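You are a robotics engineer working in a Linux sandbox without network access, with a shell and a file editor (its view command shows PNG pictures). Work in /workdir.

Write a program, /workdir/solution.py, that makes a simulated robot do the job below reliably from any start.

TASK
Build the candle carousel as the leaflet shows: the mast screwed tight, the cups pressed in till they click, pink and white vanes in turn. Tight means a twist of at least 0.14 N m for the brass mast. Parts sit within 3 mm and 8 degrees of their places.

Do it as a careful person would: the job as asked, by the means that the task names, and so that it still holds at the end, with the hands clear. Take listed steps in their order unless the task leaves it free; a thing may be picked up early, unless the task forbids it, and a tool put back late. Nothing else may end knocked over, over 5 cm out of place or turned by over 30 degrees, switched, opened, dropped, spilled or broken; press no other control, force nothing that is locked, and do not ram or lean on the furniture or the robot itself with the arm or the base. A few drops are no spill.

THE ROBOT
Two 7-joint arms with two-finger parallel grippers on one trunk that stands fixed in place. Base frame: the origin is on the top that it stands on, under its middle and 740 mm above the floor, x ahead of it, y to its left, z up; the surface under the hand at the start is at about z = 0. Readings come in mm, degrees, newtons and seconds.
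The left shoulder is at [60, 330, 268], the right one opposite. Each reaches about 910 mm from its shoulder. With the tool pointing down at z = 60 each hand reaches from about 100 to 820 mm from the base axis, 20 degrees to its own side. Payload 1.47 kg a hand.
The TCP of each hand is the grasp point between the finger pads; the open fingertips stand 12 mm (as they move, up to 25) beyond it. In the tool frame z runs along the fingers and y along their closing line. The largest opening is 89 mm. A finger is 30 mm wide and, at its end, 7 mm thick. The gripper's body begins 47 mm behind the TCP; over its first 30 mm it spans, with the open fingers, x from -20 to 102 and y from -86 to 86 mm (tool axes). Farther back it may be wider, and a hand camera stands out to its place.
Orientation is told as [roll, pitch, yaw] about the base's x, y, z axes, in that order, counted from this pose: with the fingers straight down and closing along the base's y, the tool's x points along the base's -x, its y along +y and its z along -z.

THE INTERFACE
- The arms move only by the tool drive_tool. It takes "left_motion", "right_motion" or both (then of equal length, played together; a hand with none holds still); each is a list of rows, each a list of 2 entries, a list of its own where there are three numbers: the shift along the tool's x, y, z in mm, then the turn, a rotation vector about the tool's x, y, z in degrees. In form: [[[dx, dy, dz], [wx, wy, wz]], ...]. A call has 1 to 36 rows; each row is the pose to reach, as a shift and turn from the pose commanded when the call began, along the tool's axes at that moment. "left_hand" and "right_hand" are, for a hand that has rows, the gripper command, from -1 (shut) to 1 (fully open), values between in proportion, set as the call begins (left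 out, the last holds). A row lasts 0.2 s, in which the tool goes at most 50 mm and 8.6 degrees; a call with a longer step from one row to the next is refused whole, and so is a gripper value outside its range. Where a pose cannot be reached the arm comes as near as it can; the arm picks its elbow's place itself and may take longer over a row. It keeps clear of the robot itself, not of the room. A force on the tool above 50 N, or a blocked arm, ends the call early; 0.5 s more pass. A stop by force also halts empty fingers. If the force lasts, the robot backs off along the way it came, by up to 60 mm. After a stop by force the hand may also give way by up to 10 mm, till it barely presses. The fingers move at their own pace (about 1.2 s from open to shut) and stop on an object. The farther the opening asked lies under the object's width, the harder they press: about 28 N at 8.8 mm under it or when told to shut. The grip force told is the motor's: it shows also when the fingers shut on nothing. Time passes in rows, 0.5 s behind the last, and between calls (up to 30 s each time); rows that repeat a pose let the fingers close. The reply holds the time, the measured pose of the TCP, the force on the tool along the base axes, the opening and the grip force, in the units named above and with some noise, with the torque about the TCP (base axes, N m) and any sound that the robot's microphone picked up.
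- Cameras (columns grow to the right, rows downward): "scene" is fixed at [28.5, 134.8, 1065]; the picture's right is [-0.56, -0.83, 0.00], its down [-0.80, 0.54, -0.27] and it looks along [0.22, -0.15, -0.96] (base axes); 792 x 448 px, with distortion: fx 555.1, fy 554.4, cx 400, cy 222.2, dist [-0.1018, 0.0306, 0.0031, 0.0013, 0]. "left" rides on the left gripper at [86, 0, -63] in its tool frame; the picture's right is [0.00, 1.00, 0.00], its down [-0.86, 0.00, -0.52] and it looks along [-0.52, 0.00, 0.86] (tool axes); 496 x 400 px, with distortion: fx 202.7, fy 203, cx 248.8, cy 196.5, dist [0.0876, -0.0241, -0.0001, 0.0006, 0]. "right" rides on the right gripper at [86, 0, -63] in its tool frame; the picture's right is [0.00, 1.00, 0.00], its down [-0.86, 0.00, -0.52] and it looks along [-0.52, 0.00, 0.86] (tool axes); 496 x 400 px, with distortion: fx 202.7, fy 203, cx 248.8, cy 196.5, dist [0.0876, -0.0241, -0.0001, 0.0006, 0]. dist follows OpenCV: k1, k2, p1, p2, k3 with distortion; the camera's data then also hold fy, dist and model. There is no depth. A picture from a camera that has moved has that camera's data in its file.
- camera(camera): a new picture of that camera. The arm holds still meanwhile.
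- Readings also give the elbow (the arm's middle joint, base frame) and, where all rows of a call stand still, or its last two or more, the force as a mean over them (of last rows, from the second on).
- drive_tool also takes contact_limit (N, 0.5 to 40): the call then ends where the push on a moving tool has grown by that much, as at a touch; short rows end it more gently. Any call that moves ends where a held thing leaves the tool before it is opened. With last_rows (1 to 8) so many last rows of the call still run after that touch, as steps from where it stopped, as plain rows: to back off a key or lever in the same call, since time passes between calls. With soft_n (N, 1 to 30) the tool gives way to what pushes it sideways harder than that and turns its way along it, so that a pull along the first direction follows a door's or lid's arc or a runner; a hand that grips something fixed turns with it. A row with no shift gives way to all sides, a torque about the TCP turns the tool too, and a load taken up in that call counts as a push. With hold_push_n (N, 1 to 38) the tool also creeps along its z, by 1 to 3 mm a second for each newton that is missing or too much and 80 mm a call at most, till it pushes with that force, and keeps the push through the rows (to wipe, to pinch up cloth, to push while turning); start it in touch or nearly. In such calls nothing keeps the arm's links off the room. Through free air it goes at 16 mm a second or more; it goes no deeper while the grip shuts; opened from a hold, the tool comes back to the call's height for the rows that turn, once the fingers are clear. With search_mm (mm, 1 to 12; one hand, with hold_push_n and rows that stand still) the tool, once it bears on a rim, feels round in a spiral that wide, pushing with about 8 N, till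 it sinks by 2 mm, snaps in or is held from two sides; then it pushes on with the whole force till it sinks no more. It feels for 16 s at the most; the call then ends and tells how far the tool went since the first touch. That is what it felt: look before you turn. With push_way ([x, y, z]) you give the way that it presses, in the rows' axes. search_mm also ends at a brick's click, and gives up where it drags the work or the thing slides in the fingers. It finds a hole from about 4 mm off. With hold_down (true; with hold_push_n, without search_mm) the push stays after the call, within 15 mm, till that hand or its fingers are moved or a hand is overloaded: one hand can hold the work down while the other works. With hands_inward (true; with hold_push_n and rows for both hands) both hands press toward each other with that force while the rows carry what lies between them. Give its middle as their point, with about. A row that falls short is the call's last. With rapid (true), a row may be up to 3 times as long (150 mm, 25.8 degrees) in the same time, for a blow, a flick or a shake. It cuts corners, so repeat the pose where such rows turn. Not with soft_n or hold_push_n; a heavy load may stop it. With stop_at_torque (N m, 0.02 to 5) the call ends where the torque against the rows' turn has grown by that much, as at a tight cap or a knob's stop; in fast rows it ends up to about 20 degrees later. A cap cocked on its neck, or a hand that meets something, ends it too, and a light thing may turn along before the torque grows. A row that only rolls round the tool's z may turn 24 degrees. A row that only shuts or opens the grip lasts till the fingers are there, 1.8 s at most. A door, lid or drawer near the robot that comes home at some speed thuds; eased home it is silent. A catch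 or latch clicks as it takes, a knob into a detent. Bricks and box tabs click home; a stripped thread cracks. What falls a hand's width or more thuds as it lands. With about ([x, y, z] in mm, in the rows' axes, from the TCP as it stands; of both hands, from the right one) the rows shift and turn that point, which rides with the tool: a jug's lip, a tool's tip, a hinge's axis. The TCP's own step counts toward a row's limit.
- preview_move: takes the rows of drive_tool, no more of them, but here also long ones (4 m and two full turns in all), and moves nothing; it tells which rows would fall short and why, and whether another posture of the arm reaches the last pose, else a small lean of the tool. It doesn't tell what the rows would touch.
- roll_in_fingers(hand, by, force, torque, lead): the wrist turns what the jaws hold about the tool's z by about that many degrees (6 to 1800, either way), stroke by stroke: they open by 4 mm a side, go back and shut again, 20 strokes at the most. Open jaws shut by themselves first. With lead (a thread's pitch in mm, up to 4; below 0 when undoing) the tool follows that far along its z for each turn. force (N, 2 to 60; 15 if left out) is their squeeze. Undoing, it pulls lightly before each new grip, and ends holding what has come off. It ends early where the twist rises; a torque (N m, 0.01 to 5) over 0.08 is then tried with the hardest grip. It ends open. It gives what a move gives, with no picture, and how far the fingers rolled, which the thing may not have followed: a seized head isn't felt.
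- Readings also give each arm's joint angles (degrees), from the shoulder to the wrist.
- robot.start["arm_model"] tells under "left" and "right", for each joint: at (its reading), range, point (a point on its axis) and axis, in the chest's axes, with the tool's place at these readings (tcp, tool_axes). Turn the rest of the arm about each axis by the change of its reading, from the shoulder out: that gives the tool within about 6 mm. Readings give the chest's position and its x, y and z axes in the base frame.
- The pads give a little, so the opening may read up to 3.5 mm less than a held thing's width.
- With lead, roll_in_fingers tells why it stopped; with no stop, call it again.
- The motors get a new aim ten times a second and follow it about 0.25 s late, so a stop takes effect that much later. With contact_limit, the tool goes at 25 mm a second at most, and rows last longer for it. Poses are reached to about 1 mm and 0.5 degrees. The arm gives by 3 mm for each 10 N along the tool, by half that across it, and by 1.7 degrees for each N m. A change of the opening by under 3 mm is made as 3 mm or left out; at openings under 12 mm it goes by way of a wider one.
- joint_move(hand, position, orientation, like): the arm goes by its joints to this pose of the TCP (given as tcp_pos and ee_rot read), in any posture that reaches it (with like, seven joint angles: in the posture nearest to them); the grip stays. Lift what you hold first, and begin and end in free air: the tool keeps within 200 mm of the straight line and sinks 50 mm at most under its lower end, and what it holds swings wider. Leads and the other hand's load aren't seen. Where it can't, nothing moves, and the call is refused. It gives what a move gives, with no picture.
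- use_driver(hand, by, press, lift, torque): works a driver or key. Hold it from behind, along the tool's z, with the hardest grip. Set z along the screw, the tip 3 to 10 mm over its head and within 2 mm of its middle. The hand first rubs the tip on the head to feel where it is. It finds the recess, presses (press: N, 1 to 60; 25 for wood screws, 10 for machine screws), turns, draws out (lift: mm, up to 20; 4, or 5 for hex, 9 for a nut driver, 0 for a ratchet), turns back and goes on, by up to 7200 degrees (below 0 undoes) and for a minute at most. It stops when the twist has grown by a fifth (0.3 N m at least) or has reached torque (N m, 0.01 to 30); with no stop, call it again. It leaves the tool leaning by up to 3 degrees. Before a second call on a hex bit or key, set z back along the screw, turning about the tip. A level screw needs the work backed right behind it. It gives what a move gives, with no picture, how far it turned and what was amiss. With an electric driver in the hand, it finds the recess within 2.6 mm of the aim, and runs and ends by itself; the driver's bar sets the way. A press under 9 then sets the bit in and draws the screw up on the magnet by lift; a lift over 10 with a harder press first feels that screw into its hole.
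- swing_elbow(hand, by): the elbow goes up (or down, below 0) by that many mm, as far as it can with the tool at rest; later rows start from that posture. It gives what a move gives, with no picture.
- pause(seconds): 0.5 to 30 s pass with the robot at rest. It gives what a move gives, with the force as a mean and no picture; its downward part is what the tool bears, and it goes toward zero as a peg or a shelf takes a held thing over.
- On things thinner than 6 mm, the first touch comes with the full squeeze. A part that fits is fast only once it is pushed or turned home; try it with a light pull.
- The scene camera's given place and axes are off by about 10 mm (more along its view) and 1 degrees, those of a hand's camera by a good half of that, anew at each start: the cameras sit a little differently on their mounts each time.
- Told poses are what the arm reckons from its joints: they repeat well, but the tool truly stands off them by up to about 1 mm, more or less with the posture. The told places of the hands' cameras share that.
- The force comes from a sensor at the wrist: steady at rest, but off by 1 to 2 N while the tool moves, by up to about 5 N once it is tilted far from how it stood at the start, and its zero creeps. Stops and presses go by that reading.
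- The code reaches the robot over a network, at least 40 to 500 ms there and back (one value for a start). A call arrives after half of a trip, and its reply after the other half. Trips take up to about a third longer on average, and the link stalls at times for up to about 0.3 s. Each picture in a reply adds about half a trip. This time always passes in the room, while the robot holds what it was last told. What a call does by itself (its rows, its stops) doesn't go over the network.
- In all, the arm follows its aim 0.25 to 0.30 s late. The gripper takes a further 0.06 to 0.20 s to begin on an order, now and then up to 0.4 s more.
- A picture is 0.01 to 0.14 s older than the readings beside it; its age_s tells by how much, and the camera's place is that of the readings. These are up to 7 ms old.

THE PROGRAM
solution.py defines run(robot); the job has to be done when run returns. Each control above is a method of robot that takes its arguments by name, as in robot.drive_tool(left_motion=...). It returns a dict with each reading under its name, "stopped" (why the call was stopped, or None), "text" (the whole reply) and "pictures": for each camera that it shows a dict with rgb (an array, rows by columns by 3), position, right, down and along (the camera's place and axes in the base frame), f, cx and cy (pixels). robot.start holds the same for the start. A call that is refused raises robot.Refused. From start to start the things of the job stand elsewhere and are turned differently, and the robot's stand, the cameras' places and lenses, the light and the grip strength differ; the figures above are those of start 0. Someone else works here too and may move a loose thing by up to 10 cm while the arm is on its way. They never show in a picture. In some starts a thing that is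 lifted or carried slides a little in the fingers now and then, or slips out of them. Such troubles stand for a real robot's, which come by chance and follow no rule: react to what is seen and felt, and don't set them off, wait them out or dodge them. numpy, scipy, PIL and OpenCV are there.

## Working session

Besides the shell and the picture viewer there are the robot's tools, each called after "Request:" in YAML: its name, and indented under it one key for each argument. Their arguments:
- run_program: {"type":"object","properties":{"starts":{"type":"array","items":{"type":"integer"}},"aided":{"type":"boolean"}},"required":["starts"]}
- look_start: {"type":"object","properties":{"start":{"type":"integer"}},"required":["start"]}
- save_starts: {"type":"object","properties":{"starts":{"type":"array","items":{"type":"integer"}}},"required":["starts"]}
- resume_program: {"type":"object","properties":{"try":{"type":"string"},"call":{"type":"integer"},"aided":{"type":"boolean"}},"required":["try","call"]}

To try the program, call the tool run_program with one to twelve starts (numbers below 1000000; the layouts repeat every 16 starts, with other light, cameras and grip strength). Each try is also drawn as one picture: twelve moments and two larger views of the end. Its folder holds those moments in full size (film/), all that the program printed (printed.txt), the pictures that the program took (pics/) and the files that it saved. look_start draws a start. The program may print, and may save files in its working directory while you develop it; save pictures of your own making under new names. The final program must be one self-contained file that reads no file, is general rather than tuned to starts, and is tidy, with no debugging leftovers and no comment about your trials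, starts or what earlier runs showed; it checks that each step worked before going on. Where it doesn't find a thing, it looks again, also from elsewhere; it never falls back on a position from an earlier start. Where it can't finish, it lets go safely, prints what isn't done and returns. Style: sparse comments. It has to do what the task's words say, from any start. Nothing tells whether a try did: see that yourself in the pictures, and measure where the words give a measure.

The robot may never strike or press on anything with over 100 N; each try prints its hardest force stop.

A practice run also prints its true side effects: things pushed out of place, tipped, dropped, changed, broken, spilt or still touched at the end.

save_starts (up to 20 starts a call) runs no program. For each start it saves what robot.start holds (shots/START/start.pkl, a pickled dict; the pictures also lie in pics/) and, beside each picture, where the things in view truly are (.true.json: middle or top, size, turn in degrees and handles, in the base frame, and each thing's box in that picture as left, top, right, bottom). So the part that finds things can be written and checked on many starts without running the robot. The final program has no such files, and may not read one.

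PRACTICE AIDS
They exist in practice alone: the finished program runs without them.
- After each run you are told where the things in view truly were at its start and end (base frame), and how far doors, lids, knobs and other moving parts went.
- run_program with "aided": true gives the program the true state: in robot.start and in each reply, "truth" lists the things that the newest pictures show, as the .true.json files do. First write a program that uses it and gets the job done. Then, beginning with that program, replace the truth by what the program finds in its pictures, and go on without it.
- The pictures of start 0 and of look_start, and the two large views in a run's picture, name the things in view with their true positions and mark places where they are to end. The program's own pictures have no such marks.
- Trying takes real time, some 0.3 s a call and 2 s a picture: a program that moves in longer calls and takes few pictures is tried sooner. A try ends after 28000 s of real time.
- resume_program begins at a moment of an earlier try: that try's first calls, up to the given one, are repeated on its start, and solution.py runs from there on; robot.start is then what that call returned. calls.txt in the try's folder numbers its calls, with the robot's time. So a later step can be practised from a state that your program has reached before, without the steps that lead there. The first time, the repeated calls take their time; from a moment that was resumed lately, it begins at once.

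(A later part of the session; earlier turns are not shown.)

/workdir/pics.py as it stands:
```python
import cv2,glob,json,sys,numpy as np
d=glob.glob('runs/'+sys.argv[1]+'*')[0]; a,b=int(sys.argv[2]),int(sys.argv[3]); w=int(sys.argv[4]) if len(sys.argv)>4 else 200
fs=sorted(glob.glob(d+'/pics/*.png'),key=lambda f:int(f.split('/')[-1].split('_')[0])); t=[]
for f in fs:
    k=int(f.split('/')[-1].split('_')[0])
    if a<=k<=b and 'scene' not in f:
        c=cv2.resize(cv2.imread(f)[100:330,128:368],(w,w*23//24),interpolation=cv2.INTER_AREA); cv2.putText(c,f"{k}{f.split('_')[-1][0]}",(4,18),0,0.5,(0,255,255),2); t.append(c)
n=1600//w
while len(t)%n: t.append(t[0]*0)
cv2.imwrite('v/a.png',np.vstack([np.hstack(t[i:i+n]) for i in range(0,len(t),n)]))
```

View /workdir/v/ends080.png

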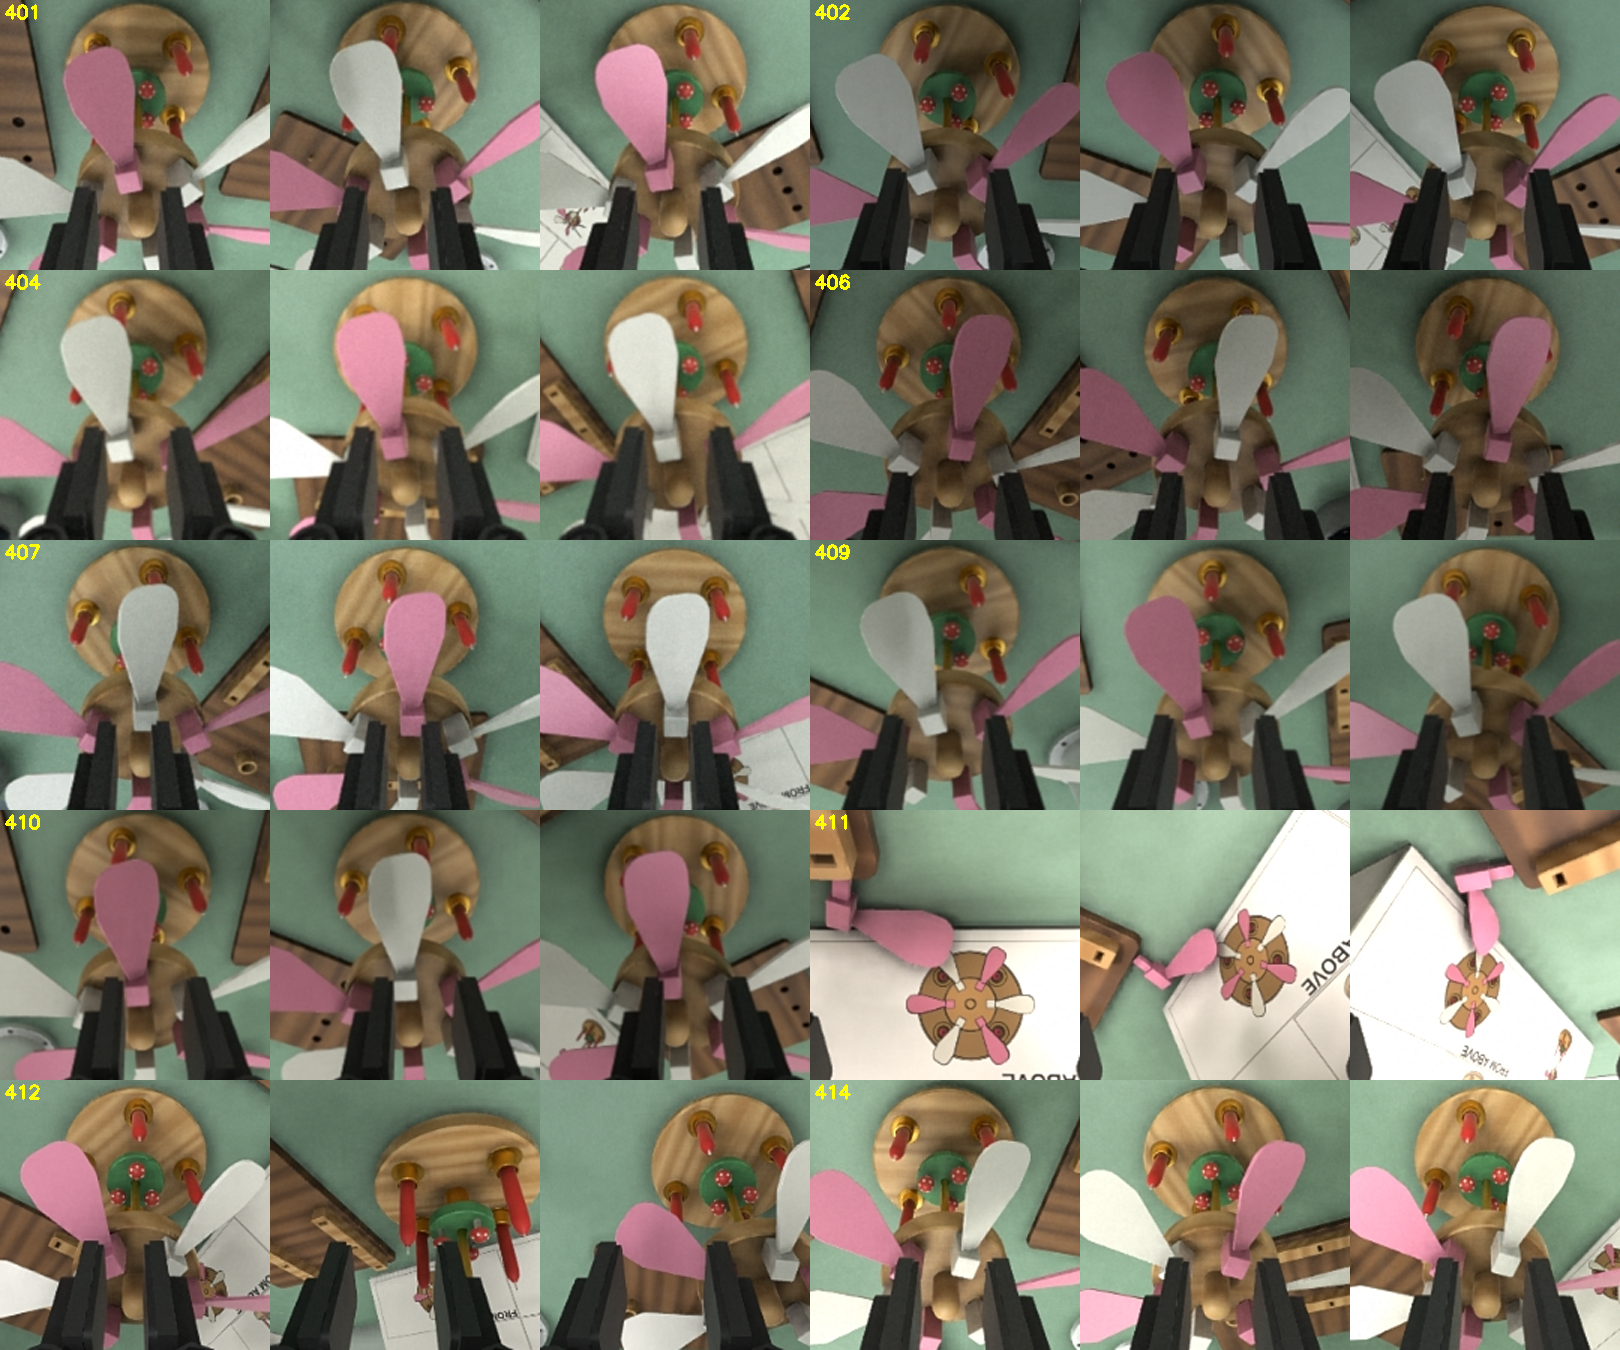

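View /workdir/runs/080_start411/film.png

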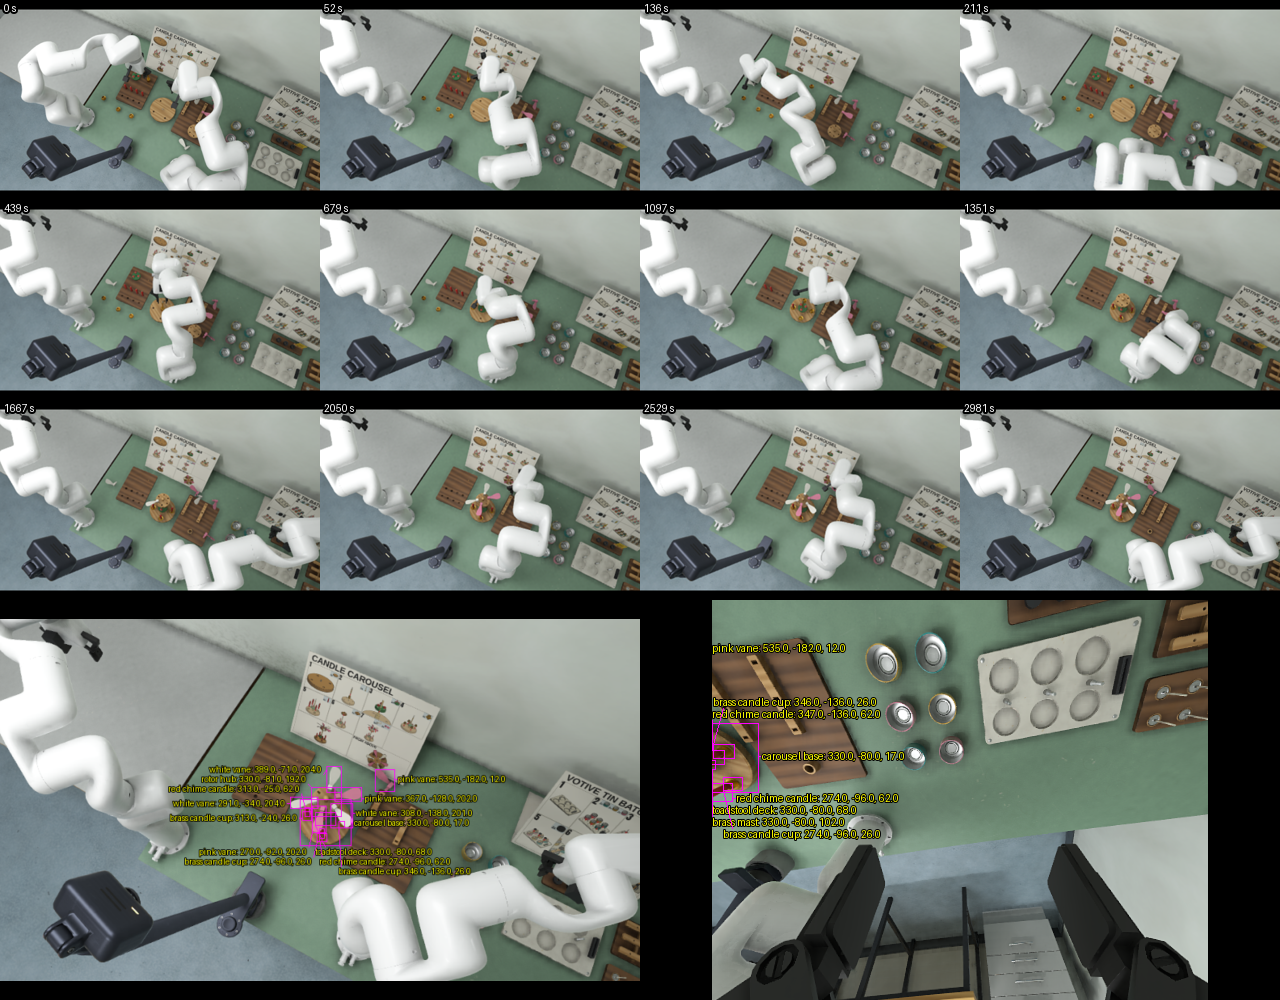

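```bash
cd /workdir && python pics.py 080_start411 811 932 200; python - <<'E'
import ast,re
s=open('solution.py').read(); ast.parse(s)
print(len(s.splitlines()),'lines; imports:',re.findall(r'^(?:import|from) .*',s,re.M))
print('\n'.join(l.strip() for l in s.splitlines() if '#' in l and '-----' not in l))
E
```

```text
2420 lines; imports: ['import collections', 'import contextlib', 'import copy', 'import functools', 'import itertools', 'import math', 'import cv2', 'import numpy as np', 'from numpy.linalg import inv', 'from scipy import ndimage', 'from scipy.spatial import ConvexHull', 'from scipy.spatial.transform import Rotation']
self.low[3] = 26  # the robot takes a straighter elbow for stretched
SHAFT = 8.0  # the mast's thickness
if "pale" in colours:  # it may stand before something white
if things[k].shape.period <= 90:  # only its marks tell how a round thing is turned
REVERSIBLE = ("deck", "cup")  # these also stand upside down
STORED = {"mast": (TRAY_TOP, 5), "candle": (2.5, 14)}  # heights in the tray's sockets, and how far a fit may miss them
# What no view can rule out is taken to rise steeply away from the robot.
if self.mat.any():  # a wall may stand at the mat's far edge
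SHYNESS = 65  # how far the robot keeps one arm from the other
# ---- keeping clear
# ---- driving
# ---- looking
# Width, height at which the fingertips cross the axis, lean from the axis, how far off their middle they cross it, and
# how far they reach on from there if they do.
final = lean < 90 and (kind != "cup" or aside >= 0)  # a cup is pressed in by its dish
# How far a part goes in past the rim, how much of that may be left when it first meets its seat, its play, the push that
# slides it over a chamfer, the push that seats it, and how far the fingers open to leave it.
if self.thing.kind == "mast":  # held aslant by its top, it would swing round in the fingers
THREAD = 1150  # the mast turns by more than this on its way down
SITE = Shape([turned([(75, 0), (75, 230)])])  # the room that the carousel takes up
# ---- knowing where things are
# ---- where things belong
# ---- taking
# ---- putting
if arm.push < unloaded - 2:  # it was in after all, and lifts the base
# ---- the mast
# ---- the whole job
```

View /workdir/v/a.png

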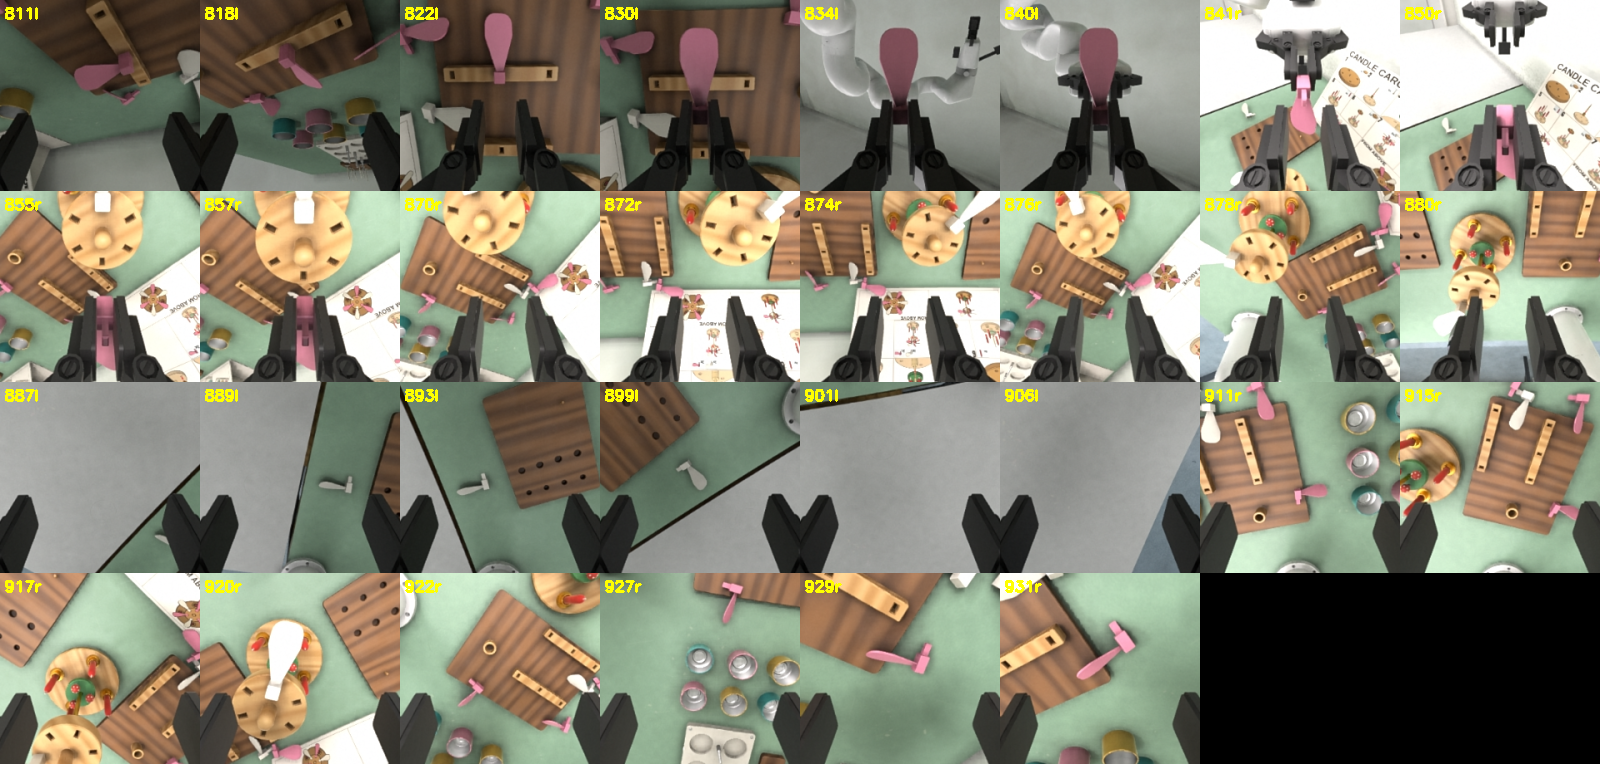

